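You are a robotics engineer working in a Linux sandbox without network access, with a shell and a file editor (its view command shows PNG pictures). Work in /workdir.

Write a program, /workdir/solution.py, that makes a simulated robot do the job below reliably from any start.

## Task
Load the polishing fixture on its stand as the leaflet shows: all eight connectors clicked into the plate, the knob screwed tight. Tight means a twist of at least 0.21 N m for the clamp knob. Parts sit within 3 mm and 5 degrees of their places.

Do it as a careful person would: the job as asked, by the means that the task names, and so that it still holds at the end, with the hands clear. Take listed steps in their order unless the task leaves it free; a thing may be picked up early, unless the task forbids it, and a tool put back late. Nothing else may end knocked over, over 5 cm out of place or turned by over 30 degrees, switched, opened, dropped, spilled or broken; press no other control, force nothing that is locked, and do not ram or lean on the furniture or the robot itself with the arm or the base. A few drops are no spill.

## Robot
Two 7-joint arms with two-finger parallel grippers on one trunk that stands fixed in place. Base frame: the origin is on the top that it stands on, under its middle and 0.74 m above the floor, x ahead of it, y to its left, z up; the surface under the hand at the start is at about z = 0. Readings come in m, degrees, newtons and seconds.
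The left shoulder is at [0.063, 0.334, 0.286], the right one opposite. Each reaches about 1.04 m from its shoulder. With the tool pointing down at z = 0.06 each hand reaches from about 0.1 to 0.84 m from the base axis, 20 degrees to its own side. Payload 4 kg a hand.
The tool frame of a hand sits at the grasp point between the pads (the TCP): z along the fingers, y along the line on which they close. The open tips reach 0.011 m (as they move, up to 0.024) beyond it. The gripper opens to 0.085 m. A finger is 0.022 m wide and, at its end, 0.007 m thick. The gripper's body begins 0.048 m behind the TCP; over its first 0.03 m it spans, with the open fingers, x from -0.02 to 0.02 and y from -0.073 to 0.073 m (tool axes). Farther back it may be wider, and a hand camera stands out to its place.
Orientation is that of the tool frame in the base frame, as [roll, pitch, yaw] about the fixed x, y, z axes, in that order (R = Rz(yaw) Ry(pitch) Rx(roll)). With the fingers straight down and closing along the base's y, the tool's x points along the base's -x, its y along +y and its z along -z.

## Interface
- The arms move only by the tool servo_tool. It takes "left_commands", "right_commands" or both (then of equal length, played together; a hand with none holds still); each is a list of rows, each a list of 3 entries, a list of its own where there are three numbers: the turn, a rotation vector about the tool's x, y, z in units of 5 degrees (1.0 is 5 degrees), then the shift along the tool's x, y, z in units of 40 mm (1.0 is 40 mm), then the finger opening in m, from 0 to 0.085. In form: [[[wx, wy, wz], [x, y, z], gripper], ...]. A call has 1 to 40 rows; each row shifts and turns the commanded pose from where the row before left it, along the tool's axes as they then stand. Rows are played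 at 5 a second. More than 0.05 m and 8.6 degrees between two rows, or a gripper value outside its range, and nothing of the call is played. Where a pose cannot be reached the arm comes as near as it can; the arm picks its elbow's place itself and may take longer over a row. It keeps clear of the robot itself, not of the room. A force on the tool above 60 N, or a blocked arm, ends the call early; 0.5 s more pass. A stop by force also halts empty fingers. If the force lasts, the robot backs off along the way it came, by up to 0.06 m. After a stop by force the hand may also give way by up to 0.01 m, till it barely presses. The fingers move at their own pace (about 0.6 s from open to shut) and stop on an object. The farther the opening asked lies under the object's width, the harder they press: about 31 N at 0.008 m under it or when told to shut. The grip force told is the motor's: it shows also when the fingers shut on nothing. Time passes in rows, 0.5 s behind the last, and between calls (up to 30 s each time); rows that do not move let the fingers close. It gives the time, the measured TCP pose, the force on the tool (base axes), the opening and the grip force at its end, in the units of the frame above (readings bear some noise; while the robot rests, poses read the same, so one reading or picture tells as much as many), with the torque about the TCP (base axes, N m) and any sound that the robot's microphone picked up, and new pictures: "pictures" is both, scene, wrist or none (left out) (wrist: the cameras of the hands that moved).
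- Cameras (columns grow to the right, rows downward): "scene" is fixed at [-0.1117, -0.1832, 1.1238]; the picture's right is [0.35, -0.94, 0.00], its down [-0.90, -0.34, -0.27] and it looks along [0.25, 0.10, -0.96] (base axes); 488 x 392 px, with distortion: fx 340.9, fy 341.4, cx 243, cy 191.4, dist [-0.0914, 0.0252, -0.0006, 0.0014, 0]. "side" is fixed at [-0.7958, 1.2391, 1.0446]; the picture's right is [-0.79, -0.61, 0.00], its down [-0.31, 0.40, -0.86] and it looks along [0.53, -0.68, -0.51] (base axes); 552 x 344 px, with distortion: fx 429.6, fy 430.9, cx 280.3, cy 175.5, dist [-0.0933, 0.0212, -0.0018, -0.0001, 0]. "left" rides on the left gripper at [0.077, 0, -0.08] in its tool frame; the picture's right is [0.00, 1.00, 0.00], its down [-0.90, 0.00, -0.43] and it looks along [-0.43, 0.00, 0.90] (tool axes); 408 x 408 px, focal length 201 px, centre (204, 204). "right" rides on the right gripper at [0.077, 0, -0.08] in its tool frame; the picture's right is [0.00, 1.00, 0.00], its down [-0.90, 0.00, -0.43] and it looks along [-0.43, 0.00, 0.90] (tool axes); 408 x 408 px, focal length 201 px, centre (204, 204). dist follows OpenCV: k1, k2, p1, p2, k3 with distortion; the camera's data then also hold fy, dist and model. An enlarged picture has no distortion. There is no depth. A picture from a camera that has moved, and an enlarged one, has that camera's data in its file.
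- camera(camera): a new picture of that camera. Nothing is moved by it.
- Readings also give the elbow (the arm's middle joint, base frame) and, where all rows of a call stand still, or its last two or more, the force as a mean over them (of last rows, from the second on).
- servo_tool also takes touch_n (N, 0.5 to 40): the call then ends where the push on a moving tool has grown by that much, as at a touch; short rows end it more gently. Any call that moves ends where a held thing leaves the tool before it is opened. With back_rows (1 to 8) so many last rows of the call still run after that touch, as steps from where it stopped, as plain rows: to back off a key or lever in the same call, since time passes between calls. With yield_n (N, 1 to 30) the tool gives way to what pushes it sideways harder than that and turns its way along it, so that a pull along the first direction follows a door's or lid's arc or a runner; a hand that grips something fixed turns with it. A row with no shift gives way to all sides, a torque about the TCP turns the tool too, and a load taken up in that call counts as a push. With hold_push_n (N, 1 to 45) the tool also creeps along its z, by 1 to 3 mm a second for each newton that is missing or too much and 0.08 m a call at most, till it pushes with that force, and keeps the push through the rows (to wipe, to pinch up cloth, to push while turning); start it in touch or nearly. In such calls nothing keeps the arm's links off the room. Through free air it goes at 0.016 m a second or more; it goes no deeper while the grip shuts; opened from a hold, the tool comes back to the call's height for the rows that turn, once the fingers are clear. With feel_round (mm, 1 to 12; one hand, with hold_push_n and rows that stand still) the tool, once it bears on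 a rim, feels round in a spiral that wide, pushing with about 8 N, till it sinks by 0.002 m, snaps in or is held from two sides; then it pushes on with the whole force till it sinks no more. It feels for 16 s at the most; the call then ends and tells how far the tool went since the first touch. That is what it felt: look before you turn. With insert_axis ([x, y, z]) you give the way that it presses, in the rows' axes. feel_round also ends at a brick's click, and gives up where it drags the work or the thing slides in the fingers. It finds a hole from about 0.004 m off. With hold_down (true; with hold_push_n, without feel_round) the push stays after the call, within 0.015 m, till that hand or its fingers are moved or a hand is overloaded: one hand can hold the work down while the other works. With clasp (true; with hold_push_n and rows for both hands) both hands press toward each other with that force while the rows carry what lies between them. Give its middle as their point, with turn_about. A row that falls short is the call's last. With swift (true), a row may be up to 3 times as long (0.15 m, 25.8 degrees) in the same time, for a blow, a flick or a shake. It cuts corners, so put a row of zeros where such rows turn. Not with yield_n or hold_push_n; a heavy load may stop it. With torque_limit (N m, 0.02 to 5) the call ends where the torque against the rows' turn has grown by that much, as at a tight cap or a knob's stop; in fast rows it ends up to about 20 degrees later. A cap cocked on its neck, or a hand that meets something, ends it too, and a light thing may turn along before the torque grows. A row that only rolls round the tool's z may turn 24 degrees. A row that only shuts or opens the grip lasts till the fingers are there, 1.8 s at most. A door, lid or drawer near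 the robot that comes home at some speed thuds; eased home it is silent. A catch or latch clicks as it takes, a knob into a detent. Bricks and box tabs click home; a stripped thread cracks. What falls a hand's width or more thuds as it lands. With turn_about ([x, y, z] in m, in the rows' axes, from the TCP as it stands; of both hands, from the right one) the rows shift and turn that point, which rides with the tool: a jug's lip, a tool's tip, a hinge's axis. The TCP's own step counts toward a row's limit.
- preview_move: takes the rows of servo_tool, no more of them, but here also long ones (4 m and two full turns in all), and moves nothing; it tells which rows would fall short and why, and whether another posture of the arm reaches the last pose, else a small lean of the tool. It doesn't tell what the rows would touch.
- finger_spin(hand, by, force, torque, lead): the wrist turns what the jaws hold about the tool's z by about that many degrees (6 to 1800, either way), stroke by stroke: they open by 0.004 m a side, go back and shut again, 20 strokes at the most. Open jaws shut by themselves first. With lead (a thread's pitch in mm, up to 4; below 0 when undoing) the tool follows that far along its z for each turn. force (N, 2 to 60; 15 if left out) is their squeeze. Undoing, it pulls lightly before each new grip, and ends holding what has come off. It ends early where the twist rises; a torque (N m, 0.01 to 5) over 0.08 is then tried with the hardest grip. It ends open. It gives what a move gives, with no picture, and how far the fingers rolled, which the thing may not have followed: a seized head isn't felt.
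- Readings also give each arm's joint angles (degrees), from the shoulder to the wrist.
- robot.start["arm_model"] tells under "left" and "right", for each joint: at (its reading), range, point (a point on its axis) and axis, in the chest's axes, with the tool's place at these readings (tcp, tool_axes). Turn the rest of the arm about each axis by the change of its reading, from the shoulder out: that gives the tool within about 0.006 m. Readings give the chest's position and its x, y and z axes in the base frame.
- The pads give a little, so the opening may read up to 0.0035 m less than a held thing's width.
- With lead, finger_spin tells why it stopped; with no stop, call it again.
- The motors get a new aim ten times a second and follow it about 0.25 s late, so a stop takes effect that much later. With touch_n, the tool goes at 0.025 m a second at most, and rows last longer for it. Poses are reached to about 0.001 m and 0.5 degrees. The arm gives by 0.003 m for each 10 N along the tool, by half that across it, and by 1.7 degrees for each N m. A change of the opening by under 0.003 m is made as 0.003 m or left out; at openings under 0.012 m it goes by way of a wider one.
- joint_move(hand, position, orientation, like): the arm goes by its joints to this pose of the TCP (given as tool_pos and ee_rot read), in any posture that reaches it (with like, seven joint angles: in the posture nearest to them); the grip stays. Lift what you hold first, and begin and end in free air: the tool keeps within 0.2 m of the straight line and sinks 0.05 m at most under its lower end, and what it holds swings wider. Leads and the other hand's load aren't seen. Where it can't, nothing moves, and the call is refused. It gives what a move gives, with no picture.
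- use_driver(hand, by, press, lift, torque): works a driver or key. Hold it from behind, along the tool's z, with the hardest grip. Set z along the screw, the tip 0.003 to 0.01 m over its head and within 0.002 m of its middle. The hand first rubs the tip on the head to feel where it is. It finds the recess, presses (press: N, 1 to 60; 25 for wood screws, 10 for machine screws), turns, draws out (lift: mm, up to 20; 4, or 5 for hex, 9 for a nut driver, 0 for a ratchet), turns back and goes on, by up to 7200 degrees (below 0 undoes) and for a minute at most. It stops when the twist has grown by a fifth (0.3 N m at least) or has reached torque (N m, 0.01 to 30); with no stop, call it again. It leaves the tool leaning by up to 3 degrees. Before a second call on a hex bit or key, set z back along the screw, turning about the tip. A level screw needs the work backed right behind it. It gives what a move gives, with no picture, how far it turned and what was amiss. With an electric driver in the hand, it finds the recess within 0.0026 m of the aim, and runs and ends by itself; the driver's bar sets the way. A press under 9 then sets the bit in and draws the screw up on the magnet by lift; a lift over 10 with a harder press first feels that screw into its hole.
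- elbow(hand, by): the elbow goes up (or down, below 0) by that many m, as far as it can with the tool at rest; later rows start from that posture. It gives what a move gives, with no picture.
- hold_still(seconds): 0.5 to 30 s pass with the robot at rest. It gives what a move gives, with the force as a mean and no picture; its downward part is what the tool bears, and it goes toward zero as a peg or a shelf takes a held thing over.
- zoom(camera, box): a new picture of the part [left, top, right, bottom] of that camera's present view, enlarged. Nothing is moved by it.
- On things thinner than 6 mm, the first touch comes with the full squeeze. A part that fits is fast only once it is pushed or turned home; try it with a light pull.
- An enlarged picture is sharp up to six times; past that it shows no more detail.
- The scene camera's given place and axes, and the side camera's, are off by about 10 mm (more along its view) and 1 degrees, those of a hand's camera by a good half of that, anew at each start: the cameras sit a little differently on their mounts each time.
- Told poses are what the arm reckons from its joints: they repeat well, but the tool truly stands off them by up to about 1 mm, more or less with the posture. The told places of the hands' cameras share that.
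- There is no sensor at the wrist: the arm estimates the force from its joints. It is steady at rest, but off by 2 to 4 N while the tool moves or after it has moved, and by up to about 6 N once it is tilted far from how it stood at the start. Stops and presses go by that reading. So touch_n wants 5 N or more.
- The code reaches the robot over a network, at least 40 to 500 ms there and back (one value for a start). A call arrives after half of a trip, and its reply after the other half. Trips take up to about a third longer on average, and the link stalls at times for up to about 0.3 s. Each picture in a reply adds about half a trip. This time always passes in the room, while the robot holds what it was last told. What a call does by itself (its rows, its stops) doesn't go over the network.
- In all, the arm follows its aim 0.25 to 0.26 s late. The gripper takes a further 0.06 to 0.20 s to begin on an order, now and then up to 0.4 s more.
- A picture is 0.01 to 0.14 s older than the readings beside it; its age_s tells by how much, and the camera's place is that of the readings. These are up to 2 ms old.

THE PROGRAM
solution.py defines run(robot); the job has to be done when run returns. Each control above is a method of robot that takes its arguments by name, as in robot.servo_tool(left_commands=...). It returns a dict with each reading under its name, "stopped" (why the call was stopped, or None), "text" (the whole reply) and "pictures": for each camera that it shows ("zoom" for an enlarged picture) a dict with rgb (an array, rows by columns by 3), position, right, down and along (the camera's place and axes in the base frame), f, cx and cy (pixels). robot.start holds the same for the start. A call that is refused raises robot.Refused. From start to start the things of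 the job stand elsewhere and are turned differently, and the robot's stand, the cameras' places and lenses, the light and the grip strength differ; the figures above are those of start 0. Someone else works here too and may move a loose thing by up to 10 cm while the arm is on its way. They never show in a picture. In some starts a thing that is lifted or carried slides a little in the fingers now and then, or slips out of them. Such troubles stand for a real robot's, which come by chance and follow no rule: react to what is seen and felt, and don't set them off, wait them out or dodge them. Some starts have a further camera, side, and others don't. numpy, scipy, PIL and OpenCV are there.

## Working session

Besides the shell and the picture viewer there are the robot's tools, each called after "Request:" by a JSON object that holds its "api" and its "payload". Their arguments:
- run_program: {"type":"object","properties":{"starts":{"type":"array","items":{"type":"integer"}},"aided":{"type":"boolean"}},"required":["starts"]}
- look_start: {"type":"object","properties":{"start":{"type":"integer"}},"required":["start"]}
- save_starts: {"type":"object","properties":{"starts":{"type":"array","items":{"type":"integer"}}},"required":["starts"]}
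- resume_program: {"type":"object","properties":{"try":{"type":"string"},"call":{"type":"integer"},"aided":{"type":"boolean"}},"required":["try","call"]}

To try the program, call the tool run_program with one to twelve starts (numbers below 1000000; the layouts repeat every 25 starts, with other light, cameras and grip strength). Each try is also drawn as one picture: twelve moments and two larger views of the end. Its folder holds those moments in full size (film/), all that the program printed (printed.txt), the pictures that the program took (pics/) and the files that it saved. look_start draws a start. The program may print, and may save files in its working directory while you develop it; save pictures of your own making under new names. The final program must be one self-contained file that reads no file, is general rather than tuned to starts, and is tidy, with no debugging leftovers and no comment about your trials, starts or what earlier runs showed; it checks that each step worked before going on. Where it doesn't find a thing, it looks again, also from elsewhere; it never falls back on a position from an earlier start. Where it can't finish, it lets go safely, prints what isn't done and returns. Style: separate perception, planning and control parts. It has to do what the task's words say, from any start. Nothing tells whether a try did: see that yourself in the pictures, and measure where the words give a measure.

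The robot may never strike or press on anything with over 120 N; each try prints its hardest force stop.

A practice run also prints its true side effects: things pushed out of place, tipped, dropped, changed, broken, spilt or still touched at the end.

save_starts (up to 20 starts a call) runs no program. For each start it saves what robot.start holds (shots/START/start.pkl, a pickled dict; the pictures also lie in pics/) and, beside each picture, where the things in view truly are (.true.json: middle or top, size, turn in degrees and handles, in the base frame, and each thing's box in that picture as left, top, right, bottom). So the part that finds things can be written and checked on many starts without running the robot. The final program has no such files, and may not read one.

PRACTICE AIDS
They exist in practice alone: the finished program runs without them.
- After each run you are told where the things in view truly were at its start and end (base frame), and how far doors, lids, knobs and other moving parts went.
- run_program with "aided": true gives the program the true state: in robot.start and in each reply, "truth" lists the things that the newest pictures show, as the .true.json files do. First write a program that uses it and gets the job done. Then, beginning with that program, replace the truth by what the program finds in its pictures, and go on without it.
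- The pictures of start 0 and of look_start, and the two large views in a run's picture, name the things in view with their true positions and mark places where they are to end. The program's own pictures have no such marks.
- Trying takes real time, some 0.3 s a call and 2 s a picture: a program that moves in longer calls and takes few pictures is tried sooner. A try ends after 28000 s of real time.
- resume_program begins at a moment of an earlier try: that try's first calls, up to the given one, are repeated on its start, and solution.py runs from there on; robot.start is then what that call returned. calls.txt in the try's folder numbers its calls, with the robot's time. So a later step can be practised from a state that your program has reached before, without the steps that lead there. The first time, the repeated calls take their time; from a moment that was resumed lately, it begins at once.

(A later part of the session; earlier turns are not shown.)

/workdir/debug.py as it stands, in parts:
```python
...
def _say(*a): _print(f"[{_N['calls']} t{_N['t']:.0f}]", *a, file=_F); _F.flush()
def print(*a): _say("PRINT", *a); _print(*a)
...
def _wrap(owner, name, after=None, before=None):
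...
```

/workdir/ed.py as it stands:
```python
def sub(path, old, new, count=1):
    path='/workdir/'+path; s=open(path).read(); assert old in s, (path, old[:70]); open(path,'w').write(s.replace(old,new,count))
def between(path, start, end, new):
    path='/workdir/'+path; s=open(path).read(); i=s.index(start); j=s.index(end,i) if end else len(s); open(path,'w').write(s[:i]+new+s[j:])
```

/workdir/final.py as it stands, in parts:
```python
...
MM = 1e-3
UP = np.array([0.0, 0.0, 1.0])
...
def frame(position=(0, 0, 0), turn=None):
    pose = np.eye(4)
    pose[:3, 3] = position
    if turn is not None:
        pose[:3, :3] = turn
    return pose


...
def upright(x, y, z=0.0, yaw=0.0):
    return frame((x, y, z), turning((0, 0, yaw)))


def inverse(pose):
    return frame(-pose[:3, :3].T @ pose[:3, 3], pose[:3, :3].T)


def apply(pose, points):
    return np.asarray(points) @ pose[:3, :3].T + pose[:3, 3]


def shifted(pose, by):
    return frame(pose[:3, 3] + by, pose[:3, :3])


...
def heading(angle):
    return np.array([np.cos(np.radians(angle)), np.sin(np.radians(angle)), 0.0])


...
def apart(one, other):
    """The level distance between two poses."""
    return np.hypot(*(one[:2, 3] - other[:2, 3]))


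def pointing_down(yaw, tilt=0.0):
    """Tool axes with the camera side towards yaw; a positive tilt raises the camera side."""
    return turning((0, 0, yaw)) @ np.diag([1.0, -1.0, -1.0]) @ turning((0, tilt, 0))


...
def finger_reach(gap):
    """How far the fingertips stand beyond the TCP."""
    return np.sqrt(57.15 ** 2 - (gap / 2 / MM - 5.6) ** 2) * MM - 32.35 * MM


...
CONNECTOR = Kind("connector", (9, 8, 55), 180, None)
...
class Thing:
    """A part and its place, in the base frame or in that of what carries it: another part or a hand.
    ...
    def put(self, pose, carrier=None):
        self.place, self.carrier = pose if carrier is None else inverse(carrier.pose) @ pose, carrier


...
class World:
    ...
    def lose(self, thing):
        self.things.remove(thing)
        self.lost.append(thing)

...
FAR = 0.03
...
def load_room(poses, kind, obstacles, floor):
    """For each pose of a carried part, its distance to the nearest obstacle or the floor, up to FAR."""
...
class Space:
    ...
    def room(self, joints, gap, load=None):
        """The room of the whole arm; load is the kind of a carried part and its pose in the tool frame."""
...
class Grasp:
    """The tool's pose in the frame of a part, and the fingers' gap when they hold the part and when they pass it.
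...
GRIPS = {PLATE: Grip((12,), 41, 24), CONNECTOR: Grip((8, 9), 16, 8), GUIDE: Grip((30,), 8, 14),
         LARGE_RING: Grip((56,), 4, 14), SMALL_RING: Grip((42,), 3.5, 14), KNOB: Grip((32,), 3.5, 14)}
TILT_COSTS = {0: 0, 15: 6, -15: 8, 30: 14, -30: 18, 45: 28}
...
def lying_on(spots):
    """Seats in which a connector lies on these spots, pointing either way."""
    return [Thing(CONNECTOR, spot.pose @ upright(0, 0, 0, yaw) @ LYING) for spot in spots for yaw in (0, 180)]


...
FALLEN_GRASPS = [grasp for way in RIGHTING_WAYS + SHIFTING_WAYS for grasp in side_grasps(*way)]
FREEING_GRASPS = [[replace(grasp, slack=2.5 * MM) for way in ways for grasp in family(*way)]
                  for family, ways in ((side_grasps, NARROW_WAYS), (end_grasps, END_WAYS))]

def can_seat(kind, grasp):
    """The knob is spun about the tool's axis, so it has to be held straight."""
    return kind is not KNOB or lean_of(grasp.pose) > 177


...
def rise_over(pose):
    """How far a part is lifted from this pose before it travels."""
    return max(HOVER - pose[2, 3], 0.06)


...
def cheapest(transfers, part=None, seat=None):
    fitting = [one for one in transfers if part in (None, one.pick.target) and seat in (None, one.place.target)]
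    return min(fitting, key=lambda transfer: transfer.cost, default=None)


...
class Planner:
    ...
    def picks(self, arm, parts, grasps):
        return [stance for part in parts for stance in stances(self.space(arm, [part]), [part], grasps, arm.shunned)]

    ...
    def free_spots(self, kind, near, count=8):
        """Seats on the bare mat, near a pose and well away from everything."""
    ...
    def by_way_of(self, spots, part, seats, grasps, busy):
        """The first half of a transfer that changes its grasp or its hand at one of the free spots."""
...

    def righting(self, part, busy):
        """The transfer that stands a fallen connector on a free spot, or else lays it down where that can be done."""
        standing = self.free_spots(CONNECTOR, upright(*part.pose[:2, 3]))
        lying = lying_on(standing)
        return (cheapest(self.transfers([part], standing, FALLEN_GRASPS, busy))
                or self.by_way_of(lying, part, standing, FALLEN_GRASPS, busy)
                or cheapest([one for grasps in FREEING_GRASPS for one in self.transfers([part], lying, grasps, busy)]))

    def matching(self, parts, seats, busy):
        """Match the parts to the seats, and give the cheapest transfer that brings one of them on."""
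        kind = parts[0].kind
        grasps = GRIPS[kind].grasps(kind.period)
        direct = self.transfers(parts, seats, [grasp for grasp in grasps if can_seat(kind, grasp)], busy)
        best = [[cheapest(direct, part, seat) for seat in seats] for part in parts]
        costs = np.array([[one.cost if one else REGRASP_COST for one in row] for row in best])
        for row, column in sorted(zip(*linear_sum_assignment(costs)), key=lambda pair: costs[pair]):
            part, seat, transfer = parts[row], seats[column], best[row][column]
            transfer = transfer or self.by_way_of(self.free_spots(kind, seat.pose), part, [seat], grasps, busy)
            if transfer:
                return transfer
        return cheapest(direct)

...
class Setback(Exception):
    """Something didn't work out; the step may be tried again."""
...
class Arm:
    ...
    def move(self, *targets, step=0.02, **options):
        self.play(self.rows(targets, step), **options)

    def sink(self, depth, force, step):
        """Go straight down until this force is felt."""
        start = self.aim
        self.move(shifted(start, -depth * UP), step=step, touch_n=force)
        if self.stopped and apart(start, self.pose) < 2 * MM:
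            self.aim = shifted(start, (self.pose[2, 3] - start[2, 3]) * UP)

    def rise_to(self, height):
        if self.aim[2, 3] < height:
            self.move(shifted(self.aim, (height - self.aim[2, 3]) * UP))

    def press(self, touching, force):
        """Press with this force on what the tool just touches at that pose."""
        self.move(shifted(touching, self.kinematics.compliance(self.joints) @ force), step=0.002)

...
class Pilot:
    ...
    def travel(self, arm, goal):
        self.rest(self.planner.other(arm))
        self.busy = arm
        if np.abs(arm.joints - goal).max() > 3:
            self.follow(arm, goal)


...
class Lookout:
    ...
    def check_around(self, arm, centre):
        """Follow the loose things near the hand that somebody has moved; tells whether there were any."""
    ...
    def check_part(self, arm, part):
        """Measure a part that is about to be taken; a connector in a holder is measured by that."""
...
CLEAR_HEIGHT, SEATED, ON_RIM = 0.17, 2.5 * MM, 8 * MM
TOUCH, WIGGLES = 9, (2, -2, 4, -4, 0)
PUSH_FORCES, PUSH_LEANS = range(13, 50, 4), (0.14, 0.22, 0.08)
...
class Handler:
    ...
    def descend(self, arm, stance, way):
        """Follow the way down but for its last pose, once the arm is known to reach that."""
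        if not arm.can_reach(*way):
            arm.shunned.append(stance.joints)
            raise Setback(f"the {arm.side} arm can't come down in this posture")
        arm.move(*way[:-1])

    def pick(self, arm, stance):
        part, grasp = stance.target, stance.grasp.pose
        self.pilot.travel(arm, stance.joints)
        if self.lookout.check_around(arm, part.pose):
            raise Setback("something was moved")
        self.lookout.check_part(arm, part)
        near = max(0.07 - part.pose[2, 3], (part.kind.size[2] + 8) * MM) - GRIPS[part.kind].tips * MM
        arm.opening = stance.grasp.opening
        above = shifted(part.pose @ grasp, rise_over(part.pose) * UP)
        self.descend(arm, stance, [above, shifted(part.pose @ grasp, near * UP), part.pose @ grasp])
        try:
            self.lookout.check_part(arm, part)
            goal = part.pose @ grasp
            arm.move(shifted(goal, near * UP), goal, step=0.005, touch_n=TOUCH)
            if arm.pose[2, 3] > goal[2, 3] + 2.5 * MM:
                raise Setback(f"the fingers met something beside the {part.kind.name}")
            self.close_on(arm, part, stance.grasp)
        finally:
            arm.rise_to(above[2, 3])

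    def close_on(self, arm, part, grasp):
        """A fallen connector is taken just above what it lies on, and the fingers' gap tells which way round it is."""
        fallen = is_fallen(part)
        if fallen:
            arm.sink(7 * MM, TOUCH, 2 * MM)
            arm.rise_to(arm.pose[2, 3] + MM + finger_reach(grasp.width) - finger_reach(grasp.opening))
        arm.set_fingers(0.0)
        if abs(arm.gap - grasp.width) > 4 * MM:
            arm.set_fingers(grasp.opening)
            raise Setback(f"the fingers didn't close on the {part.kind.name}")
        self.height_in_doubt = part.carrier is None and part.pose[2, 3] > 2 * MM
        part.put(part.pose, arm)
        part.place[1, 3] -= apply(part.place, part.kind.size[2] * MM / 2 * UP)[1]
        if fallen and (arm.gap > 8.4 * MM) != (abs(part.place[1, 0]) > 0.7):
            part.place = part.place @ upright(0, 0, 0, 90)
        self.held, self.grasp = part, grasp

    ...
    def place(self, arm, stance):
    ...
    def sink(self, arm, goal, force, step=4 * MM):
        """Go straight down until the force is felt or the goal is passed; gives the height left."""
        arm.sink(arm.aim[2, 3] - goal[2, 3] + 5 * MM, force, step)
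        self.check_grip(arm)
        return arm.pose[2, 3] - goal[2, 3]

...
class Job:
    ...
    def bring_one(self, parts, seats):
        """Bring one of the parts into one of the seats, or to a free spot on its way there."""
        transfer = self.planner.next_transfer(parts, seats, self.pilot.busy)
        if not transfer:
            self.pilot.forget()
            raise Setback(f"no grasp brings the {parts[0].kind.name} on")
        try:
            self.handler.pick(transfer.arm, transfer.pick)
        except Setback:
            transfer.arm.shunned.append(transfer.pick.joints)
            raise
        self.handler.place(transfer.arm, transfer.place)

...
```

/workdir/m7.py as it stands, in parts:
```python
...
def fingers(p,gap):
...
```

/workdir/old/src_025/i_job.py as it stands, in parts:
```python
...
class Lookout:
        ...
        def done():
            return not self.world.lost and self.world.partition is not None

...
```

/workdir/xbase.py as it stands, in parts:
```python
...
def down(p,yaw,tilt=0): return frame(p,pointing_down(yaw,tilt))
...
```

```bash
cd /workdir && cat src/e_world.py src/c_parts.py p5.py exp_drop2.py debug.py
```

```text
@dataclass(eq=False)
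class Thing:
    """A part and its place, in the base frame or in that of what carries it: another part or a hand.

    A part that has never been seen has no place.
    """
    kind: Kind
    place: np.ndarray
    carrier: object = None

    @property
    def pose(self):
        return self.place if self.carrier is None else self.carrier.pose @ self.place

    def put(self, pose, carrier=None):
        self.place, self.carrier = pose if carrier is None else inverse(carrier.pose) @ pose, carrier


@dataclass
class World:
    """What is known of the bench: the things whose places are known, and those that are still to be found."""
    things: list = field(default_factory=list)
    lost: list = field(default_factory=list)
    mat: np.ndarray = None
    partition: np.ndarray = None

    def all(self, kind):
        return [thing for thing in self.things if thing.kind is kind]

    def one(self, kind):
        return next(iter(self.all(kind)), None)

    def on(self, carrier):
        return [thing for thing in self.things if thing.carrier is carrier]

    def missing(self):
        """The kind of something that is still to be found, or None."""
        return self.lost[0].kind if self.lost else LEAFLET if self.partition is None else None

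    def lose(self, thing):
        self.things.remove(thing)
        self.lost.append(thing)

    def find(self, thing, pose, carrier=None):
        thing.put(pose, carrier)
        self.lost.remove(thing)
        self.things.append(thing)


SOCKET_SPOTS = np.array([48 * heading(22.5 + 45 * k) for k in range(8)])
SLOT_SPOTS = np.array([(42 * (k - 1.5), 0, 0) for k in range(4)])


def slab_edge(length, width, height, chamfer, count, contrast):
    return block_edge((0, 0, chamfer), length, width, height - 2 * chamfer, count, contrast)


def pedestal_edge(height, distance):
    return polygon_edge((0, 0, height), [(11.25 + 22.5 * k, distance, 7.2) for k in range(16)], 2, -1)


def ring_outline(radius):
    return Outline(circle_edge((0, 0, 13.8), radius - 0.1, 48), circle_edge((0, 0, 14), 6.7, 20, 1, -1),
                   circle_edge((0, 0, 14), 6.7, 20, 0, 1))


STAND_OUTLINE = Outline(slab_edge(160, 110, 8, 2, 18, 1), pedestal_edge(30, 36.3), pedestal_edge(29, 37.3))
PLATE_OUTLINE = Outline(circle_edge((0, 0, 10), 64.92, 80, 0, -1), circle_edge((0, 0, 10), 64.92, 40, 0, 1),
                        *[block_edge(spot + 10 * UP, 15.22, 14.2, 3, 4, 1) for spot in SOCKET_SPOTS],
                        *[circle_edge((side * 26, 0, 10), 4.58, 12) for side in (-1, 1)])
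GUIDE_OUTLINE = Outline(circle_edge((0, 0, 4), 62, 80, 0, -1), circle_edge((0, 0, 0), 62, 80, 0, 1),
                        *[circle_edge(spot + 4 * UP, 5.25, 12, 1) for spot in SOCKET_SPOTS])
HOLDER_OUTLINE = Outline(slab_edge(170, 44, 8, 1.5, 10, 0),
                         *[rectangle_edge(spot + 17 * UP, 16.78, 15.8, 4, -1) for spot in SLOT_SPOTS])
KNOB_OUTLINE = Outline(circle_edge((0, 0, 14), 15.5, 60, 1, -1), circle_edge((0, 0, 6), 15.85, 60, 1, 1))
KNOB_CAP_OUTLINE = Outline(circle_edge((0, 0, 17.4), 12.3, 40), circle_edge((0, 0, 16.2), 13.52, 40),
                           circle_edge((0, 0, 6), 15.85, 30, 1, 1))


def open_fingers_outline(gap):
    """The edges of both open fingertips that the hand's own camera sees, in the tool frame."""
    half = gap / 2 / MM
    pieces = []
    for side in (-1, 1):
        def at(x, out, z):
            return x, side * (half + out), z
        pieces += [line_edge(at(-10.73, 0, -24), at(-10.73, 0, 4), (-1, 0, 0), 20, 1),
                   line_edge(at(-5.5, 0, 11.32), at(5.5, 0, 11.32), (0, 0, 1), 10, 1),
                   line_edge(at(11.24, 1.53, -24.5), at(11.24, 1.5, 3), (0, side, 0), 20, 1),
                   line_edge(at(11.24, 6.57, -24.5), at(11.24, 6.53, -3), (0, side, 0), 16, -1),
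                   line_edge(at(11.24, 2, -26), at(11.24, 5.5, -26), (0, 0, 1), 8),
                   line_edge(at(9.7, 1.5, 10), at(9.7, 5.5, 10), (0, 0, 1), 8),
                   line_edge(at(6.5, 14.17, -22), at(6.5, 14.15, -12), (0, side, 0), 8, 1)]
    return Outline(*pieces)


def edge_support(view, channel, outline, poses, reach):
    """For each pose, how well a channel of the picture changes across the outline, reach pixels to either side."""
    grey = cv2.GaussianBlur(channel, None, reach / 2)
    turns = poses[:, :3, :3].transpose(0, 2, 1)
    points, normals = outline.points @ turns + poses[:, None, :3, 3], outline.normals @ turns
    pixels = view.project(points)
    across = unit(view.project(points + 1e-4 * outline.tangents @ turns) - pixels)[..., ::-1] * (1, -1)
    across *= np.sign(np.sum(across * (view.project(points + 1e-4 * normals) - pixels), axis=-1, keepdims=True)) * reach
    step = sample(grey, pixels + across) - sample(grey, pixels - across)
    step = np.where(outline.contrast == 0, np.abs(step), outline.contrast * step)
    visible = view.shows(pixels) & (outline.facing * np.sum((view.eye - points) * normals, axis=-1) >= 0)
    return np.mean(np.tanh(step / 0.3) * visible, axis=1)


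def find_mount(views):
    """Where the camera truly sits on the hand, from enlarged views of the open fingers."""
    outline, tool = open_fingers_outline(views[0].gap), views[0].tool
    for view in views:
        view.free[:] = 1
    across, along = np.arange(-10, 11) * 1.5 * MM, np.arange(-15, 16) * 2 * MM
    fits = []
    for depths in np.array_split(along, 10):
        shifts = np.array(list(itertools.product(across, across, depths))) @ views[0].pose[:3, :3].T
        poses = np.array([shifted(tool, shift) for shift in shifts])
        start = poses[np.argmax(sum(edge_support(view, view.brightness(), outline, poses, 5) for view in views))]
        fits.append(fit_outline(views, outline, start, (5, 5, 5, 0.7, 0.7, 0.7), (8, 6, 4, 3, 2, 2), tool[:3, :3]))
    best = max(fits, key=lambda fit: fit.score * fit.seen)
    return inverse(best.pose) @ views[0].pose, best.score


def board_outline():
    foot, top, side = np.array(LEAFLET_FOOT), np.array(LEAFLET_TOP), np.array([210.0, 0, 0])
    up = unit(top - foot)
    sides = [line_edge(foot + sign * side + 10 * up, top + sign * side - 10 * up, (sign, 0, 0), 20) for sign in (-1, 1)]
    return Outline(line_edge(foot - 0.95 * side, foot + 0.95 * side, -up, 30),
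                   line_edge(top - 0.95 * side, top + 0.95 * side, up, 20), *sides)


LEAFLET_FOOT, LEAFLET_TOP = (0, -96.5, 2), (0, 54.5, 265)


@dataclass(frozen=True, eq=False)
class Kind:
    """What a kind of part looks like.

    size is its length, width and height in mm, and it repeats after period degrees. A round part's
    profile lists radii and heights that enclose it. Its edges stray from its outline by rough mm.
    Shifted lengthwise by one of its echoes, it looks much the same.
    """
    name: str
    size: tuple
    period: float
    outline: Outline
    profile: tuple = ()
    rough: float = 0.3
    echoes: tuple = ()

    @property
    def is_round(self):
        return bool(self.profile)

    @property
    def radius(self):
        return (self.size[0] if self.is_round else np.hypot(*self.size[:2])) / 2 * MM

    def covers(self, point):
        """Whether a point, given in the part's frame, lies over its footprint."""
        if self.is_round:
            return np.hypot(*point[:2]) < self.radius
        return np.all(np.abs(point[:2]) < np.multiply(self.size[:2], MM / 2))

    def hull(self, grow=0.0):
        """Points that enclose the part, with grow mm to spare."""
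        if self.is_round:
            return np.vstack([ring_points(radius + grow, height) for radius, height in self.profile]) * MM
        length, width, height = np.add(self.size, (2 * grow, 2 * grow, grow))
        return box_corners((-length / 2, -width / 2, -grow), (length / 2, width / 2, height)) * MM


STAND = Kind("stand", (160, 110, 40), 180, STAND_OUTLINE)
HOLDER = Kind("connector holder", (170, 44, 17), 180, HOLDER_OUTLINE, echoes=(-42, 42))
PLATE = Kind("polishing plate", (130, 130, 95), 180, PLATE_OUTLINE, ((65, 0), (65, 13), (6, 95)))
GUIDE = Kind("boot guide", (124, 124, 28.5), 45, GUIDE_OUTLINE, ((62, 0), (62, 4), (15, 28.5)))
LARGE_RING = Kind("large ring weight", (56, 56, 14), 0, ring_outline(28), ((28, 0), (28, 14)))
SMALL_RING = Kind("small ring weight", (42, 42, 14), 0, ring_outline(21), ((21, 0), (21, 14)))
KNOB = Kind("clamp knob", (32, 32, 18), 0, KNOB_OUTLINE, ((16, 0), (16, 18)), 0.5)
CONNECTOR = Kind("connector", (9, 8, 55), 180, None)
LEAFLET = Kind("leaflet", (420, 193, 265), 360, board_outline())
# coverage of hemmed-in connectors by grasp families
from p2 import *
import collections
rng=np.random.default_rng(2)
def tight():
    BODIES[HOLDER]=np.vstack([sheet_balls((-77,-14,0),(154,0,0),(0,28,0),9),balls(SLOT_SPOTS+8*UP,11)])
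    BODIES[STAND]=np.vstack([sheet_balls((-70,-45,-2),(140,0,0),(0,90,0),12),disc_balls(39,23,10),balls([(-26,0,35),(26,0,35)],6)])
if 't' in sys.argv[2]: tight()
FAM=dict(base=FALLEN_GRASPS,off=[g for g in FREEING_GRASPS[0] if g.way[1]<30],tip=[g for g in FREEING_GRASPS[0] if g.way[1]>30],end0=[g for g in FREEING_GRASPS[1] if g.way[0]==0],endt=[g for g in FREEING_GRASPS[1] if g.way[0]])
for g in FREEING_GRASPS[1][::8]:
    T=LYING@g.pose; print(g.way,apply(T,[(x*MM,0,finger_reach(g.opening)) for x in(-11,11)])[:,1:].round(4).tolist(),T[:3,2].round(2))
rows=[]
for s in eval(sys.argv[1]):
    st,W,K=build(s); arms=[A(sd,K[sd],REST) for sd in K]; P=Planner(W,arms); S,PL=W.one(STAND),W.one(PLATE)
    for a in arms: a.gap=.017
    PL.put(S.pose@upright(0,0,.03),S)
    B=inverse(bench_frame(S.pose,W.one(LEAFLET).pose)); far=lambda t:-(B@t.pose)[1,3]
    socks=sorted([Thing(CONNECTOR,frame((sp+3*UP)*MM),PL) for sp in SOCKET_SPOTS],key=far)
    Hs=sorted(W.all(HOLDER),key=far)
    for H,sk in zip(Hs,(socks[:4],socks[4:])):
        cons=W.on(H)
        for c in cons: c.put(sk[cons.index(c)].pose,PL)
        c=cons[-1]; keep=c.place
        for rep in range(8):
            T=H if rep<6 else S; L,Wd=np.array(T.kind.size[:2])/2
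            for _ in range(5000):
                top=rep==5
                pose=T.pose@upright(*(rng.uniform(-1,1,2)*(L+40,Wd+40)*MM),8*MM*top,rng.random()*360 if rng.random()<.6 else rng.normal(0,12)+180*rng.integers(2))@LYING
                pts=apply(pose,[(0,y*r*MM,z*MM) for z,r in ((0,3),(2,4.5),(12,4.5),(24,4.5),(34,4),(45,2.9),(55,1.8)) for y in(-1,1)])
                loc=apply(inverse(T.pose),pts)/MM; d=np.max(np.abs(loc[:,:2])-(L,Wd),axis=1).min()
                if top:
                    if (np.abs(loc[:6,:2])<(L,Wd)).all() and np.abs(loc[:,None,:2]-SLOT_SPOTS[:,:2]).max(axis=2).min()>9: break
                elif 0<d<15 and not any(t.kind.covers(apply(inverse(t.pose),q)) for t in W.things if t.kind not in(CONNECTOR,) and t.carrier is None for q in pts): break
            c.put(pose); r={}
            for n,gs in FAM.items(): r[n]=any(P.picks(arm,[c],gs) for arm in arms)
            ang=abs((np.degrees(np.arctan2(*(inverse(T.pose)@pose)[[1,0],2]))+90)%180-90)
            rows.append(r)
            if not any(r.values()): print(s,T.kind.name[:5],'top' if top else '',f"gap{d:.0f} ang{ang:.0f} mid",loc[6:8,:2].mean(0).round(),'foot',loc[:2,:2].mean(0).round(),flush=True)
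        c.place,c.carrier=keep,PL
print(len(rows))
for k in range(5):
  for combo in itertools.combinations(list(FAM)[1:],k): print(combo,round(np.mean([r['base'] or any(r[n] for n in combo) for r in rows]),3))

MOST_TRIES = 8
def _truth(robot, near):
    r = robot._r.camera(camera="scene")
    c = [t for t in r.get("truth", []) if "connector" in t["name"] and "holder" not in t["name"] and (t["tilt"] > 3 or not (.034 < t["centre"][2] < .038 or .059 < t["centre"][2] < .063))]
    _say("TRUTH", [(t["centre"], t["yaw"], t["tilt"]) for t in c])
def _run(robot):
    job = Job(robot); job.lookout.survey(); W = job.world; P = job.planner; H = job.handler
    rng = np.random.default_rng(int(round(W.one(PLATE).pose[0, 3] * 1e3)) + 7); done = []; place = H.place; forced = []; righting = P.righting
    def dropping(arm, stance):
        part = H.held
        if part.kind is CONNECTOR and part not in done:
            done.append(part)
            if rng.random() < .5:
                way = heading(rng.random() * 360)
                arm.move(shifted(arm.aim, way * rng.uniform(.012, .035)))
                _say("DROP", part.pose[:3, 3] / MM)
                arm.set_fingers(0.02); arm.set_fingers(0.0); _truth(robot, part.pose)
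                forced.append(part)
                H.check_grip(arm)
        place(arm, stance)
    def forcing(part, busy):
        if part in forced:
            forced.remove(part); t = righting(part, busy)
            if t and t.pick.grasp.slack: return t
            lying = lying_on(P.free_spots(CONNECTOR, upright(*part.pose[:2, 3])))
            fams = [FREEING_GRASPS[1], [g for g in FREEING_GRASPS[1] if g.way[1]], [g for g in FREEING_GRASPS[1] if g.way[0]], [g for g in FREEING_GRASPS[0] if g.way[1] > 30], FREEING_GRASPS[0]]
            f = cheapest(P.transfers([part], lying, fams[rng.integers(5)], busy))
            _say("FORCED", bool(f)); return f or t
        return righting(part, busy)
    H.place = dropping; P.righting = forcing
    for step in leaflet_steps(W)[:3]:
        while True:
            try: job.work_through(step); break
            except Failure as e:
                print("EXP", e); parts, seats = step.open_ends()
                bad = [p for p in parts if p.carrier is None] or parts
                _truth(robot, None); W.lost.clear(); step.parts.remove(bad[0]); step.seats.remove(seats[0])
                if H.held: H.put_down(job.pilot.busy)
    job.stand_down()


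# ---- practice only ----
import pickle, traceback, time
np.set_printoptions(precision=2, suppress=True, linewidth=200)
_F = open("debug.txt", "w"); _LOG = []; _N = dict(calls=0, t=0.0, pics=0); _print = print
def _say(*a): _print(f"[{_N['calls']} t{_N['t']:.0f}]", *a, file=_F); _F.flush()
def print(*a): _say("PRINT", *a); _print(*a)
def _d(P): return f"{P[:3,3]/MM} y{yaw_of(P):.1f} l{turn_vector(P[:3,:3]@turning((0,0,-yaw_of(P))))[:2]}"
class _Robot:
    def __init__(s, r): s._r = r; s.start = r.start; s.Refused = r.Refused
    def __getattr__(s, name):
        def call(**k):
            _N["calls"] += 1
            try: r = getattr(s._r, name)(**k)
            except s.Refused as e: _say("REFUSED", name, e, np.round(k.get("like", 0)), np.round(np.multiply(k.get("position", 0), 1e3))); raise
            _N["t"] = r.get("t", _N["t"])
            side = k.get("hand") or next((x[:-9] for x in k if x.endswith("_commands")), None)
            if name == "preview_move":
                if "fall short" in r["text"]: _say("preview", r["text"][:400])
            elif side:
                extra = [l for l in r["text"].split("\n") if not l.startswith(("left_", "right_", "chest", "t:", "right joints allow", "left joints allow"))]
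                opt = {a: b for a, b in k.items() if a not in ("hand", "position", "orientation", "like", "pictures", "insert_axis") and not a.endswith("_commands")}
                e = f" dq{np.abs(np.array(r[side+'_joint angles'])-k['like']).max():.0f} q{np.array(r[side+'_joint angles']).round()}" if name == "joint_move" else ""
                _say(f"  {name[:5]} {side[0]} {opt or ''} {np.array(r[side+'_tool_pos'])*1e3} F{np.array(r[side+'_force'])} g{r[side+'_finger_gap']*1e3:.1f}{e}", (r["stopped"] or "").split("; the commanded")[0].replace("the force on the tool changed by as much as was asked", "TOUCH").split("hand): ")[-1], [l for l in extra if not l.startswith("stopped in row")] or "", f"T{r[side+'_torque']}" if name == "finger_spin" else "")
            return r
        return call
def _wrap(owner, name, after=None, before=None):
    f = owner[name] if isinstance(owner, dict) else getattr(owner, name)
    def g(*a, **k):
        if before: before(*a, **k)
        r = f(*a, **k)
        if after: after(r, *a, **k)
        return r
    if isinstance(owner, dict): owner[name] = g
    else: setattr(owner, name, g)
def _view(v, cam, pic):
    _N["pics"] += 1; v.n = _N["pics"]
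    _LOG.append(dict(n=v.n, call=_N["calls"], cam=cam.name, pose=v.pose, tool=v.tool, gap=v.gap, fits=[],
                     pic={k: x for k, x in pic.items() if k != "rgb"}, jpg=cv2.imencode(".png", pic["rgb"][..., ::-1])[1].tobytes()))
_wrap(Camera, "view", _view)
def _fit(tag):
    def after(f, view, kind, pose, *a, **k):
        _LOG[view.n - 1]["fits"].append((tag, kind.name, pose, f.pose, f.score))
        if tag == "held": _say(f"  held#{view.n} {kind.name} d{(inverse(view.tool)@f.pose)[:3,3]/MM-(inverse(view.tool)@pose)[:3,3]/MM} r{turn_vector(view.tool[:3,:3].T@f.pose[:3,:3]@pose[:3,:3].T@view.tool[:3,:3])} s{f.score:.2f}/{f.seen:.2f} at {f.pose[:3,3]/MM}")
        elif tag == "askew": _say(f"  askew#{view.n} {kind.name} {_d(f.pose)} s{f.score:.2f}/{f.seen:.2f}")
        elif view.focal[0] > 205 and view.distortion is None or f.score < .5: _say(f"  fit#{view.n} {kind.name} {f.pose[:3,3]/MM} d{(f.pose[:3,3]-pose[:3,3])/MM} y{yaw_of(f.pose):.1f} s{f.score:.2f}/{f.seen:.2f}")
    return after
_wrap(globals(), "fit_on_table", _fit("table")); _wrap(globals(), "fit_held", _fit("held"))
_wrap(globals(), "fit_askew", _fit("askew"))
_wrap(globals(), "find_mount", lambda r, *a: _say("mount", round(r[1], 2), (r[0][:3, 3] - SIGHT_LINE[:3, 3]) / MM))
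_wrap(globals(), "find_drift", lambda r, *a: _say("drift", round(r[1], 2)))
_wrap(Lookout, "survey", lambda r, s: _say("WORLD", [(t.kind.name, t.pose[:2, 3].round(3).tolist(), round(yaw_of(t.pose))) for t in s.world.things], "LOST", [t.kind.name for t in s.world.lost]))
def _save(): pickle.dump(_LOG, open("log.pkl", "wb"))
_wrap(Handler, "pick", before=lambda s, arm, st: _say("PICK", st.target.kind.name, arm.side, f"{st.grasp.way} c{st.cost:.0f}", st.target.pose[:3, 3] / MM))
_wrap(Handler, "place", before=lambda s, arm, st: _say("PLACE", st.target.kind.name, arm.side, f"{st.grasp.way} c{st.cost:.0f}", st.target.pose[:3, 3] / MM, "" if st.target.carrier else "STAGE"))
_work = Job.work
def _work2(s):
    try: _work(s)
    except (Setback, Failure): raise
    except Exception: print(traceback.format_exc()); raise
Job.work = _work2
_run = run
def run(robot):
    try: _run(_Robot(robot))
    except Exception: print(traceback.format_exc())
    finally: _save(); _print("end", _N)
_wrap(globals(), "fit_silhouette", lambda f, vs, near, cr: _say(f"  silh#{vs[0].n},{vs[1].n} mid{apply(f.pose,(0,0,.0275))/MM} lean{lean_of(f.pose):.0f} dir{np.degrees(np.arctan2(f.pose[1,2],f.pose[0,2])):.0f} s{f.score:.2f}/{f.seen:.2f}"))
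```

```bash
cd /workdir && cp -r src old/src_035 && sed -n 1,128p src/a_geom.py | grep -n "import\|^def \|^[A-Z]" && grep -n -A14 "^def finger_reach" src/b_view.py && grep -n -A6 "^def pointing_down\|^def shifted\|^def heading\|^def yaw_of" src/a_geom.py && cat ed.py && sed -n 1,30p p2.py && cat p1.py | head -30
```

```text
3:The file has four parts. Perception turns pictures into poses of parts, planning turns poses into
5:Lengths are in metres and angles in degrees, unless a name or a docstring says millimetres.
7:import copy
8:import itertools
9:from dataclasses import dataclass, field, replace
10:from functools import partial
12:import cv2
13:import numpy as np
14:from scipy import ndimage
15:from scipy.optimize import least_squares, linear_sum_assignment
16:from scipy.spatial.transform import Rotation
20:MM = 1e-3
21:UP = np.array([0.0, 0.0, 1.0])
22:WIDEST = 0.085
29:def frame(position=(0, 0, 0), turn=None):
37:def turning(vector):
42:def rotations(axis, angles):
48:def turn_vector(turn):
52:def upright(x, y, z=0.0, yaw=0.0):
56:def inverse(pose):
60:def apply(pose, points):
64:def shifted(pose, by):
68:def yaw_of(pose):
72:def turned_like(pose, other, period):
78:def lean_of(pose):
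82:def heading(angle):
86:def unit(vectors):
90:def apart(one, other):
95:def pointing_down(yaw, tilt=0.0):
100:def box(x, y, z):
105:def box_corners(low, high):
109:def ring_points(radius, height, count=16):
113:def finger_reach(gap):
118:def finger_boxes(gap):
```

```bash
cd /workdir && sed -n 60,128p src/a_geom.py; cat ed.py; sed -n 1,22p p2.py; head -30 p1.py
```

```text
def apply(pose, points):
    return np.asarray(points) @ pose[:3, :3].T + pose[:3, 3]


def shifted(pose, by):
    return frame(pose[:3, 3] + by, pose[:3, :3])


def yaw_of(pose):
    return np.degrees(np.arctan2(pose[1, 0], pose[0, 0]))


def turned_like(pose, other, period):
    """The pose spun by whole periods, or freely if there is none, until it is nearest to the other."""
    spin = yaw_of(inverse(pose) @ other)
    return pose @ upright(0, 0, 0, period * round(spin / period) if period else spin)


def lean_of(pose):
    return np.degrees(np.arccos(np.clip(pose[2, 2], -1, 1)))


def heading(angle):
    return np.array([np.cos(np.radians(angle)), np.sin(np.radians(angle)), 0.0])


def unit(vectors):
    return vectors / np.maximum(np.linalg.norm(vectors, axis=-1, keepdims=True), 1e-12)


def apart(one, other):
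    """The level distance between two poses."""
    return np.hypot(*(one[:2, 3] - other[:2, 3]))


def pointing_down(yaw, tilt=0.0):
    """Tool axes with the camera side towards yaw; a positive tilt raises the camera side."""
    return turning((0, 0, yaw)) @ np.diag([1.0, -1.0, -1.0]) @ turning((0, tilt, 0))


def box(x, y, z):
    """The two corners of a box whose ranges are given in millimetres."""
    return np.sort(np.array([x, y, z], float), axis=1).T * MM


def box_corners(low, high):
    return np.array(list(itertools.product(*zip(low, high))))


def ring_points(radius, height, count=16):
    return np.array([radius * heading(angle) + height * UP for angle in np.arange(count) * 360 / count])


def finger_reach(gap):
    """How far the fingertips stand beyond the TCP."""
    return np.sqrt(57.15 ** 2 - (gap / 2 / MM - 5.6) ** 2) * MM - 32.35 * MM


def finger_boxes(gap):
    """The fingers, their links and the palm as boxes in the tool frame."""
    half, tip, shut = gap / 2 / MM, finger_reach(gap) / MM, 1 - gap / WIDEST
    spans = [(11, (half, half + 7), (tip - 12, tip)), (11, (half, half + 14), (tip - 42, tip - 11)),
             (20, (0, 20), (-80, -48)), (20, (0, 40), (-80, -62))]
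    for width, start, end in ((19.5, (half + 8.3, tip - 45.5), (13.2, -77)),
                              (14, (half + 25.7, tip - 51), (62 - 7 * shut, -87 + 24 * shut))):
        joints = np.linspace(start, end, 4)
        for ends in zip(joints, joints[1:]):
            spans.append((width, *zip(np.min(ends, axis=0) - 6.5, np.max(ends, axis=0) + 6.5)))
    return np.array([box((-width, width), side * np.array(y), z) for width, y, z in spans for side in (-1, 1)])
def sub(path, old, new, count=1):
    path='/workdir/'+path; s=open(path).read(); assert old in s, (path, old[:70]); open(path,'w').write(s.replace(old,new,count))
def between(path, start, end, new):
    path='/workdir/'+path; s=open(path).read(); i=s.index(start); j=s.index(end,i) if end else len(s); open(path,'w').write(s[:i]+new+s[j:])
from p1 import *
class A:
    def __init__(s,side,k,q): s.side,s.kinematics,s.joints,s.gap,s.shunned=side,k,np.array(q),.085,[]
    @property
    def pose(s): return s.kinematics.forward(s.joints[None])[0][0]
def at_bottom(arm,stance):
    q=arm.kinematics.postures((stance.target.pose@stance.grasp.pose)[None])[0]
    return q[np.nanargmin(np.abs(q-stance.joints).max(axis=1))]
def sim(s,verbose=True):
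    st,W,K=build(s); arms=[A(sd,K[sd],st[sd+'_joint angles']) for sd in K]; P=Planner(W,arms); busy=None; line=''; T=0; t00=time.time()
    S,PL=W.one(STAND),W.one(PLATE); out=[]; n=[0,0,0]; helps=[]
    def go(arm,q):
        nonlocal T
        t0=time.time(); p=P.path(arm,q)
        if p is None: arm.joints=q; return 'NOPATH'
        d=sum(travel_time(a,b)+.7 for a,b in zip([arm.joints]+p,p)); T+=d; arm.joints=q
        return f"{len(p)}:{d:.0f}"+(f"({time.time()-t0:.0f}s)" if time.time()-t0>1 else '')
    def move(things,seats):
        nonlocal busy
        while seats:
            t0=time.time(); t=P.next_transfer(things,seats,busy); dt=time.time()-t0
            if not t: out.append(f"{things[0].kind.name[:5]} NONE"); th=things.pop(); g=seats.pop(); th.put(g.pose,g.carrier); continue
from dev import *
from lay import truth
load('a','b','c','d','e','f','g'); G=globals()
F=pickle.load(open('found.pkl','rb'))
def build(s):
    st=pickle.load(open(f'shots/{s}/start.pkl','rb')); T=truth(s); W=World(); f=F[s]
    for n,t in T.items():
        for k in (HOLDER,PLATE,GUIDE,LARGE_RING,SMALL_RING,KNOB):
            if n.endswith(k.name): W.things.append(Thing(k,upright(*t['centre'][:2],0,t['yaw'])))
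    for n,p,sc in f['found']:
        if n=='stand' and not W.one(STAND): W.things.append(Thing(STAND,upright(*p[:2,3],0,yaw_of(p))))
        if n!='stand' and len(W.all(HOLDER))<2 and apart(p,W.one(HOLDER).pose)>.04: W.things.append(Thing(HOLDER,upright(*p[:2,3],0,yaw_of(p))))
    if len(W.all(HOLDER))<2:
        H=W.one(HOLDER); c=np.array([t['centre'] for t in T['conn'] if abs(apply(inverse(H.pose),t['centre'])[1])>.02])
        W.things.append(Thing(HOLDER,upright(*c.mean(0)[:2],0,np.degrees(np.arctan2(*np.linalg.svd(c[:,:2]-c[:,:2].mean(0))[2][0][::-1])))))
    for H in W.all(HOLDER):
        for sp in SLOT_SPOTS: W.things.append(Thing(CONNECTOR,frame((sp+8*UP)*MM),H))
    W.things.append(Thing(LEAFLET,upright(*f['leaflet'][:2,3],0,yaw_of(f['leaflet'])))); W.mat=f['corners']; W.partition=find_partition(W.mat,bench_frame(W.one(STAND).pose,W.one(LEAFLET).pose),W.one(LEAFLET).pose)
    chest=frame(st['chest position'],np.transpose(st['chest axes']))
    K={sd:Kinematics(st['arm_model'][sd],chest) for sd in('left','right')}
    return st,W,K
if __name__=='__main__':
    for s in range(20):
        st,W,K=build(s); S=W.one(STAND); L=W.one(LEAFLET)
        print(s,None if S is None else (S.pose[:2,3],round(yaw_of(S.pose))),round(yaw_of(L.pose)),None if S is None else apply(inverse(L.pose),S.pose[:3,3]),np.array(st['left_joint angles']).round(),np.array(st['right_joint angles']).round())
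    print(K['left'].limits.T,K['left'].axes,K['right'].axes)
    for sd in K:
        print(K[sd].forward(np.array([[0,-10,0,95,0,70,0],[60,-10,0,95,0,70,0.]]))[0][:,:3,3])
    print({k.name:len(v) for k,v in BODIES.items()},len(PARTITION),len(MAST))
```

```bash
cd /workdir && cat > t.py <<'EOF'
from ed import *
sub('src/g_plan.py','''def can_seat(kind, grasp):''','''PRESS_WAYS = [*itertools.product((0, 180), (0, 30, -30, 45), (4, 13, 24), (0, -4.5, 4.5)),
              *itertools.product((90, 270), (0, 30, -30, 45), (4, 13, 24), (0,))]
DRAG_STEPS = np.arange(0, 41, 4) * MM


def presses(part):
    """Grasps in which the shut fingers bear on a lying connector, some mm from its foot and off its middle."""
    axis, grasps = np.degrees(np.arctan2(part.pose[1, 2], part.pose[0, 2])), []
    for yaw, tilt, along, aside in PRESS_WAYS:
        turn = pointing_down(axis + yaw, tilt)
        spot = apply(part.pose, along * MM * UP) + (aside * heading(axis + 90) + 2 * UP) * MM
        pose = inverse(part.pose) @ frame(spot - turn @ (-6 * MM * np.sign(tilt), 0, finger_reach(0)), turn)
        cost = TILT_COSTS[tilt] + abs(aside) + abs(along - 13) / 4
        grasps.append(Grasp((yaw, tilt, along, aside), pose, 0, 0, cost, 1.5 * MM))
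    return grasps


def can_seat(kind, grasp):''')
between('src/g_plan.py','    def righting(self','    def matching(','''    def dragging(self, part, busy):
        """The transfer that slides a lying connector straight to where it has more room."""
        obstacles, lowest = self.obstacles([part]), apply(part.pose, np.outer((0, 55), UP) * MM)[:, 2].min()
        obstacles, gains = obstacles[obstacles[:, 2] + obstacles[:, 3] > lowest], {}
        for angle in range(0, 360, 30):
            poses = np.array([shifted(part.pose, step * heading(angle)) for step in DRAG_STEPS])
            rooms = load_room(poses, CONNECTOR, obstacles, -FAR)
            blocked = np.logical_or.accumulate(rooms < min(rooms[0], 0) - MM)
            merits = np.where(blocked, 0, rooms - rooms[0] - DRAG_STEPS / 10)
            if merits.max() > 3 * MM:
                gains[Thing(CONNECTOR, poses[merits.argmax()])] = merits.max()
        transfers = self.transfers([part], list(gains), presses(part), busy)
        return min(transfers, key=lambda transfer: transfer.cost - gains[transfer.place.target] / MM, default=None)

    def righting(self, part, busy):
        """The transfer that stands a fallen connector on a free spot, or else gets it to where that can be done."""
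        standing = self.free_spots(CONNECTOR, upright(*part.pose[:2, 3]))
        lying = lying_on(standing)
        return (cheapest(self.transfers([part], standing, FALLEN_GRASPS, busy))
                or self.by_way_of(lying, part, standing, FALLEN_GRASPS, busy)
                or self.dragging(part, busy)
                or cheapest([one for grasps in FREEING_GRASPS for one in self.transfers([part], lying, grasps, busy)]))

''')
between('src/i_job.py','    def pick(self, arm, stance):','    def close_on(','''    @contextmanager
    def hovering(self, arm, stance):
        """Bring the fingers just over a part and measure it; they rise again afterwards. Gives the way down."""
        part, grasp = stance.target, stance.grasp.pose
        self.pilot.travel(arm, stance.joints)
        if self.lookout.check_around(arm, part.pose):
            raise Setback("something was moved")
        self.lookout.check_part(arm, part)
        near = max(0.07 - part.pose[2, 3], (part.kind.size[2] + 8) * MM) - GRIPS[part.kind].tips * MM
        arm.opening = stance.grasp.opening
        above = shifted(part.pose @ grasp, rise_over(part.pose) * UP)
        self.descend(arm, stance, [above, shifted(part.pose @ grasp, near * UP), part.pose @ grasp])
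        try:
            self.lookout.check_part(arm, part)
            yield shifted(part.pose @ grasp, near * UP), part.pose @ grasp
        finally:
            arm.rise_to(above[2, 3])

    def pick(self, arm, stance):
        with self.hovering(arm, stance) as (near, goal):
            arm.move(near, goal, step=0.005, touch_n=TOUCH)
            if arm.pose[2, 3] > goal[2, 3] + 2.5 * MM:
                raise Setback(f"the fingers met something beside the {stance.target.kind.name}")
            self.close_on(arm, stance.target, stance.grasp)

    def drag(self, arm, stance, end):
        """Draw a lying connector along under the shut fingers. It has to be looked for afterwards."""
        part = stance.target
        with self.hovering(arm, stance) as (near, goal):
            arm.move(near, shifted(goal, 12 * MM * UP), step=0.005, touch_n=TOUCH)
            self.world.lose(part)
            if arm.stopped or abs(self.sink(arm, goal, DRAG_FORCE, 3 * MM)) > 6 * MM or not arm.stopped:
                raise Setback("the fingers don't come to bear on the connector")
            arm.press(arm.aim, -DRAG_FORCE * UP)
            arm.move(shifted(arm.aim, (end.pose - part.pose)[:3, 3]), step=0.004, touch_n=3 * DRAG_FORCE)
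            part.put(end.pose)

''')
sub('src/i_job.py','TOUCH, WIGGLES = 9, (2, -2, 4, -4, 0)','TOUCH, DRAG_FORCE, WIGGLES = 9, 6, (2, -2, 4, -4, 0)')
sub('src/i_job.py','''        try:
            self.handler.pick(transfer.arm, transfer.pick)
''','''        try:
            if not transfer.pick.grasp.width:
                return self.handler.drag(transfer.arm, transfer.pick, transfer.place.target)
            self.handler.pick(transfer.arm, transfer.pick)
''')
sub('src/a_geom.py','from dataclasses','from contextlib import contextmanager\nfrom dataclasses')
sub('debug.py','_wrap(Handler, "place"','_wrap(Handler, "drag", before=lambda s, arm, st, e: _say("DRAG", arm.side, f"{st.grasp.way} c{st.cost:.0f}", st.target.pose[:3, 3] / MM, "by", (e.pose - st.target.pose)[:3, 3] / MM))\n_wrap(Handler, "place"')
sub('p5.py','''            ang=abs(''','''            t0=time.time(); dr=P.dragging(c,None); r['drag']=bool(dr); dt=time.time()-t0
            if not r['base']:
                ok=None
                if dr:
                    for k in range(3):
                        c.put(dr.place.target.pose); ok=k+1 if any(P.picks(arm,[c],FALLEN_GRASPS) for arm in arms) else 0
                        if ok or not (d2:=P.dragging(c,None)): break
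                        dr=d2
                    r['drag']=bool(ok)
                print('  ',s,T.kind.name[:5],'top' if top else '',[n for n in r if r[n]],dr and (dr.pick.grasp.way,round(apart(dr.place.target.pose,pose)*1e3)),ok,f"{dt:.1f}s",flush=True)
            ang=abs(''')
EOF
python3 t.py; ./build.sh | tail -3; awk 'length>120' final.py
(timeout 560 python3 p5.py "[0,2,4,6]" x > p5a.txt 2>&1 &) ; timeout 560 python3 p5.py "[18,3,9,13]" x > p5b.txt 2>&1; sleep 5; cat p5a.txt p5b.txt | grep -v "^(0, \|^(20\|^(-20" | grep -v "^('.*,.*,.*,.*)" 
```

```text
long lines []
DUPLICATES []
2348 final.py
   0 conne  ['endt'] ((270, 30, 13, 0), 8) 0 0.3s
   0 conne  ['off', 'tip', 'endt', 'drag'] ((0, 0, 24, 4.5), 32) 1 2.0s
   0 conne  ['end0', 'endt', 'drag'] ((0, 0, 13, 4.5), 12) 1 1.6s
   2 conne  ['off', 'tip', 'end0', 'endt', 'drag'] ((180, 0, 4, -4.5), 40) 1 2.4s
   2 conne top ['off', 'tip', 'end0', 'endt', 'drag'] ((180, 0, 4, 0), 40) 1 0.5s
   2 stand  ['drag'] ((180, 0, 4, 4.5), 24) 1 0.3s
   2 conne  [] ((90, 45, 4, 0), 40) 0 0.3s
2 conne  gap7 ang86 mid [-98.   2.] foot [-96. -22.]
   2 conne  ['end0', 'drag'] ((0, 0, 4, 4.5), 16) 1 0.8s
   2 conne  ['off', 'drag'] ((0, -30, 13, 0), 8) 1 1.0s
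   2 conne  ['off', 'tip'] ((180, 0, 13, 0), 20) 0 0.8s
   4 conne  ['off', 'drag'] ((180, 45, 24, 0), 40) 1 0.4s
   4 conne  [] None None 0.3s
4 conne  gap1 ang54 mid [91. 16.] foot [77. 35.]
   4 conne  [] None None 0.3s
4 conne  gap14 ang4 mid [121.  37.] foot [97. 39.]
   6 conne  ['endt'] ((0, 0, 13, 4.5), 4) 0 0.9s
   6 conne  ['endt'] None None 0.3s
   6 stand  [] None None 0.5s
6 stand  gap1 ang8 mid [23. 62.] foot [-0. 65.]
   6 stand  ['drag'] ((0, 0, 4, -4.5), 40) 1 0.5s
   6 stand  ['off', 'end0', 'drag'] ((90, 0, 13, 0), 28) 1 0.7s
64
() 0.719
('off',) 0.828
('tip',) 0.781
('end0',) 0.797
('endt',) 0.828
('off', 'tip') 0.828
('off', 'end0') 0.859
('off', 'endt') 0.891
('tip', 'end0') 0.828
('tip', 'endt') 0.844
('end0', 'endt') 0.859
('off', 'tip', 'end0') 0.859
('off', 'tip', 'endt') 0.891
('off', 'end0', 'endt') 0.906
('tip', 'end0', 'endt') 0.875
   18 conne  ['off', 'tip', 'end0', 'endt', 'drag'] ((90, 0, 4, 0), 28) 1 1.1s
   18 conne  ['off', 'tip', 'endt'] ((0, 0, 24, 4.5), 4) 0 1.0s
   18 conne  ['endt'] ((90, -30, 13, 0), 12) 0 1.2s
   18 conne  ['end0', 'endt', 'drag'] ((180, 0, 13, -4.5), 24) 1 1.6s
   18 conne top ['off', 'tip', 'end0', 'endt', 'drag'] ((0, 0, 13, 4.5), 36) 1 1.9s
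   3 conne  ['off', 'tip', 'end0', 'endt', 'drag'] ((90, 0, 4, 0), 24) 1 1.7s
   3 conne top ['off', 'tip', 'end0', 'endt'] None None 0.8s
   3 stand  ['off', 'tip', 'end0', 'endt', 'drag'] ((180, 0, 24, 0), 24) 1 1.4s
   3 conne  ['endt'] None None 0.4s
   3 conne  ['off', 'drag'] ((0, 0, 13, 0), 40) 1 1.0s
   9 conne  ['off', 'tip', 'drag'] ((180, -30, 4, 0), 36) 1 0.5s
   13 stand  [] None None 0.3s
13 stand  gap1 ang8 mid [23. 62.] foot [-0. 65.]
   13 stand  ['drag'] ((0, 0, 4, -4.5), 40) 1 0.6s
   13 conne  ['end0', 'endt', 'drag'] ((90, 0, 13, 0), 24) 1 0.8s
   13 conne  ['drag'] ((180, 30, 24, 4.5), 40) 1 0.3s
   13 conne top ['endt', 'drag'] ((270, 0, 24, 0), 40) 1 0.3s
   13 stand  ['end0', 'drag'] ((270, 0, 24, 0), 36) 1 0.6s
64
() 0.734
('off',) 0.859
('tip',) 0.844
('end0',) 0.859
('endt',) 0.906
('off', 'tip') 0.859
('off', 'end0') 0.906
('off', 'endt') 0.938
('tip', 'end0') 0.891
('tip', 'endt') 0.922
('end0', 'endt') 0.922
('off', 'tip', 'end0') 0.906
('off', 'tip', 'endt') 0.938
('off', 'end0', 'endt') 0.953
('tip', 'end0', 'endt') 0.938
```

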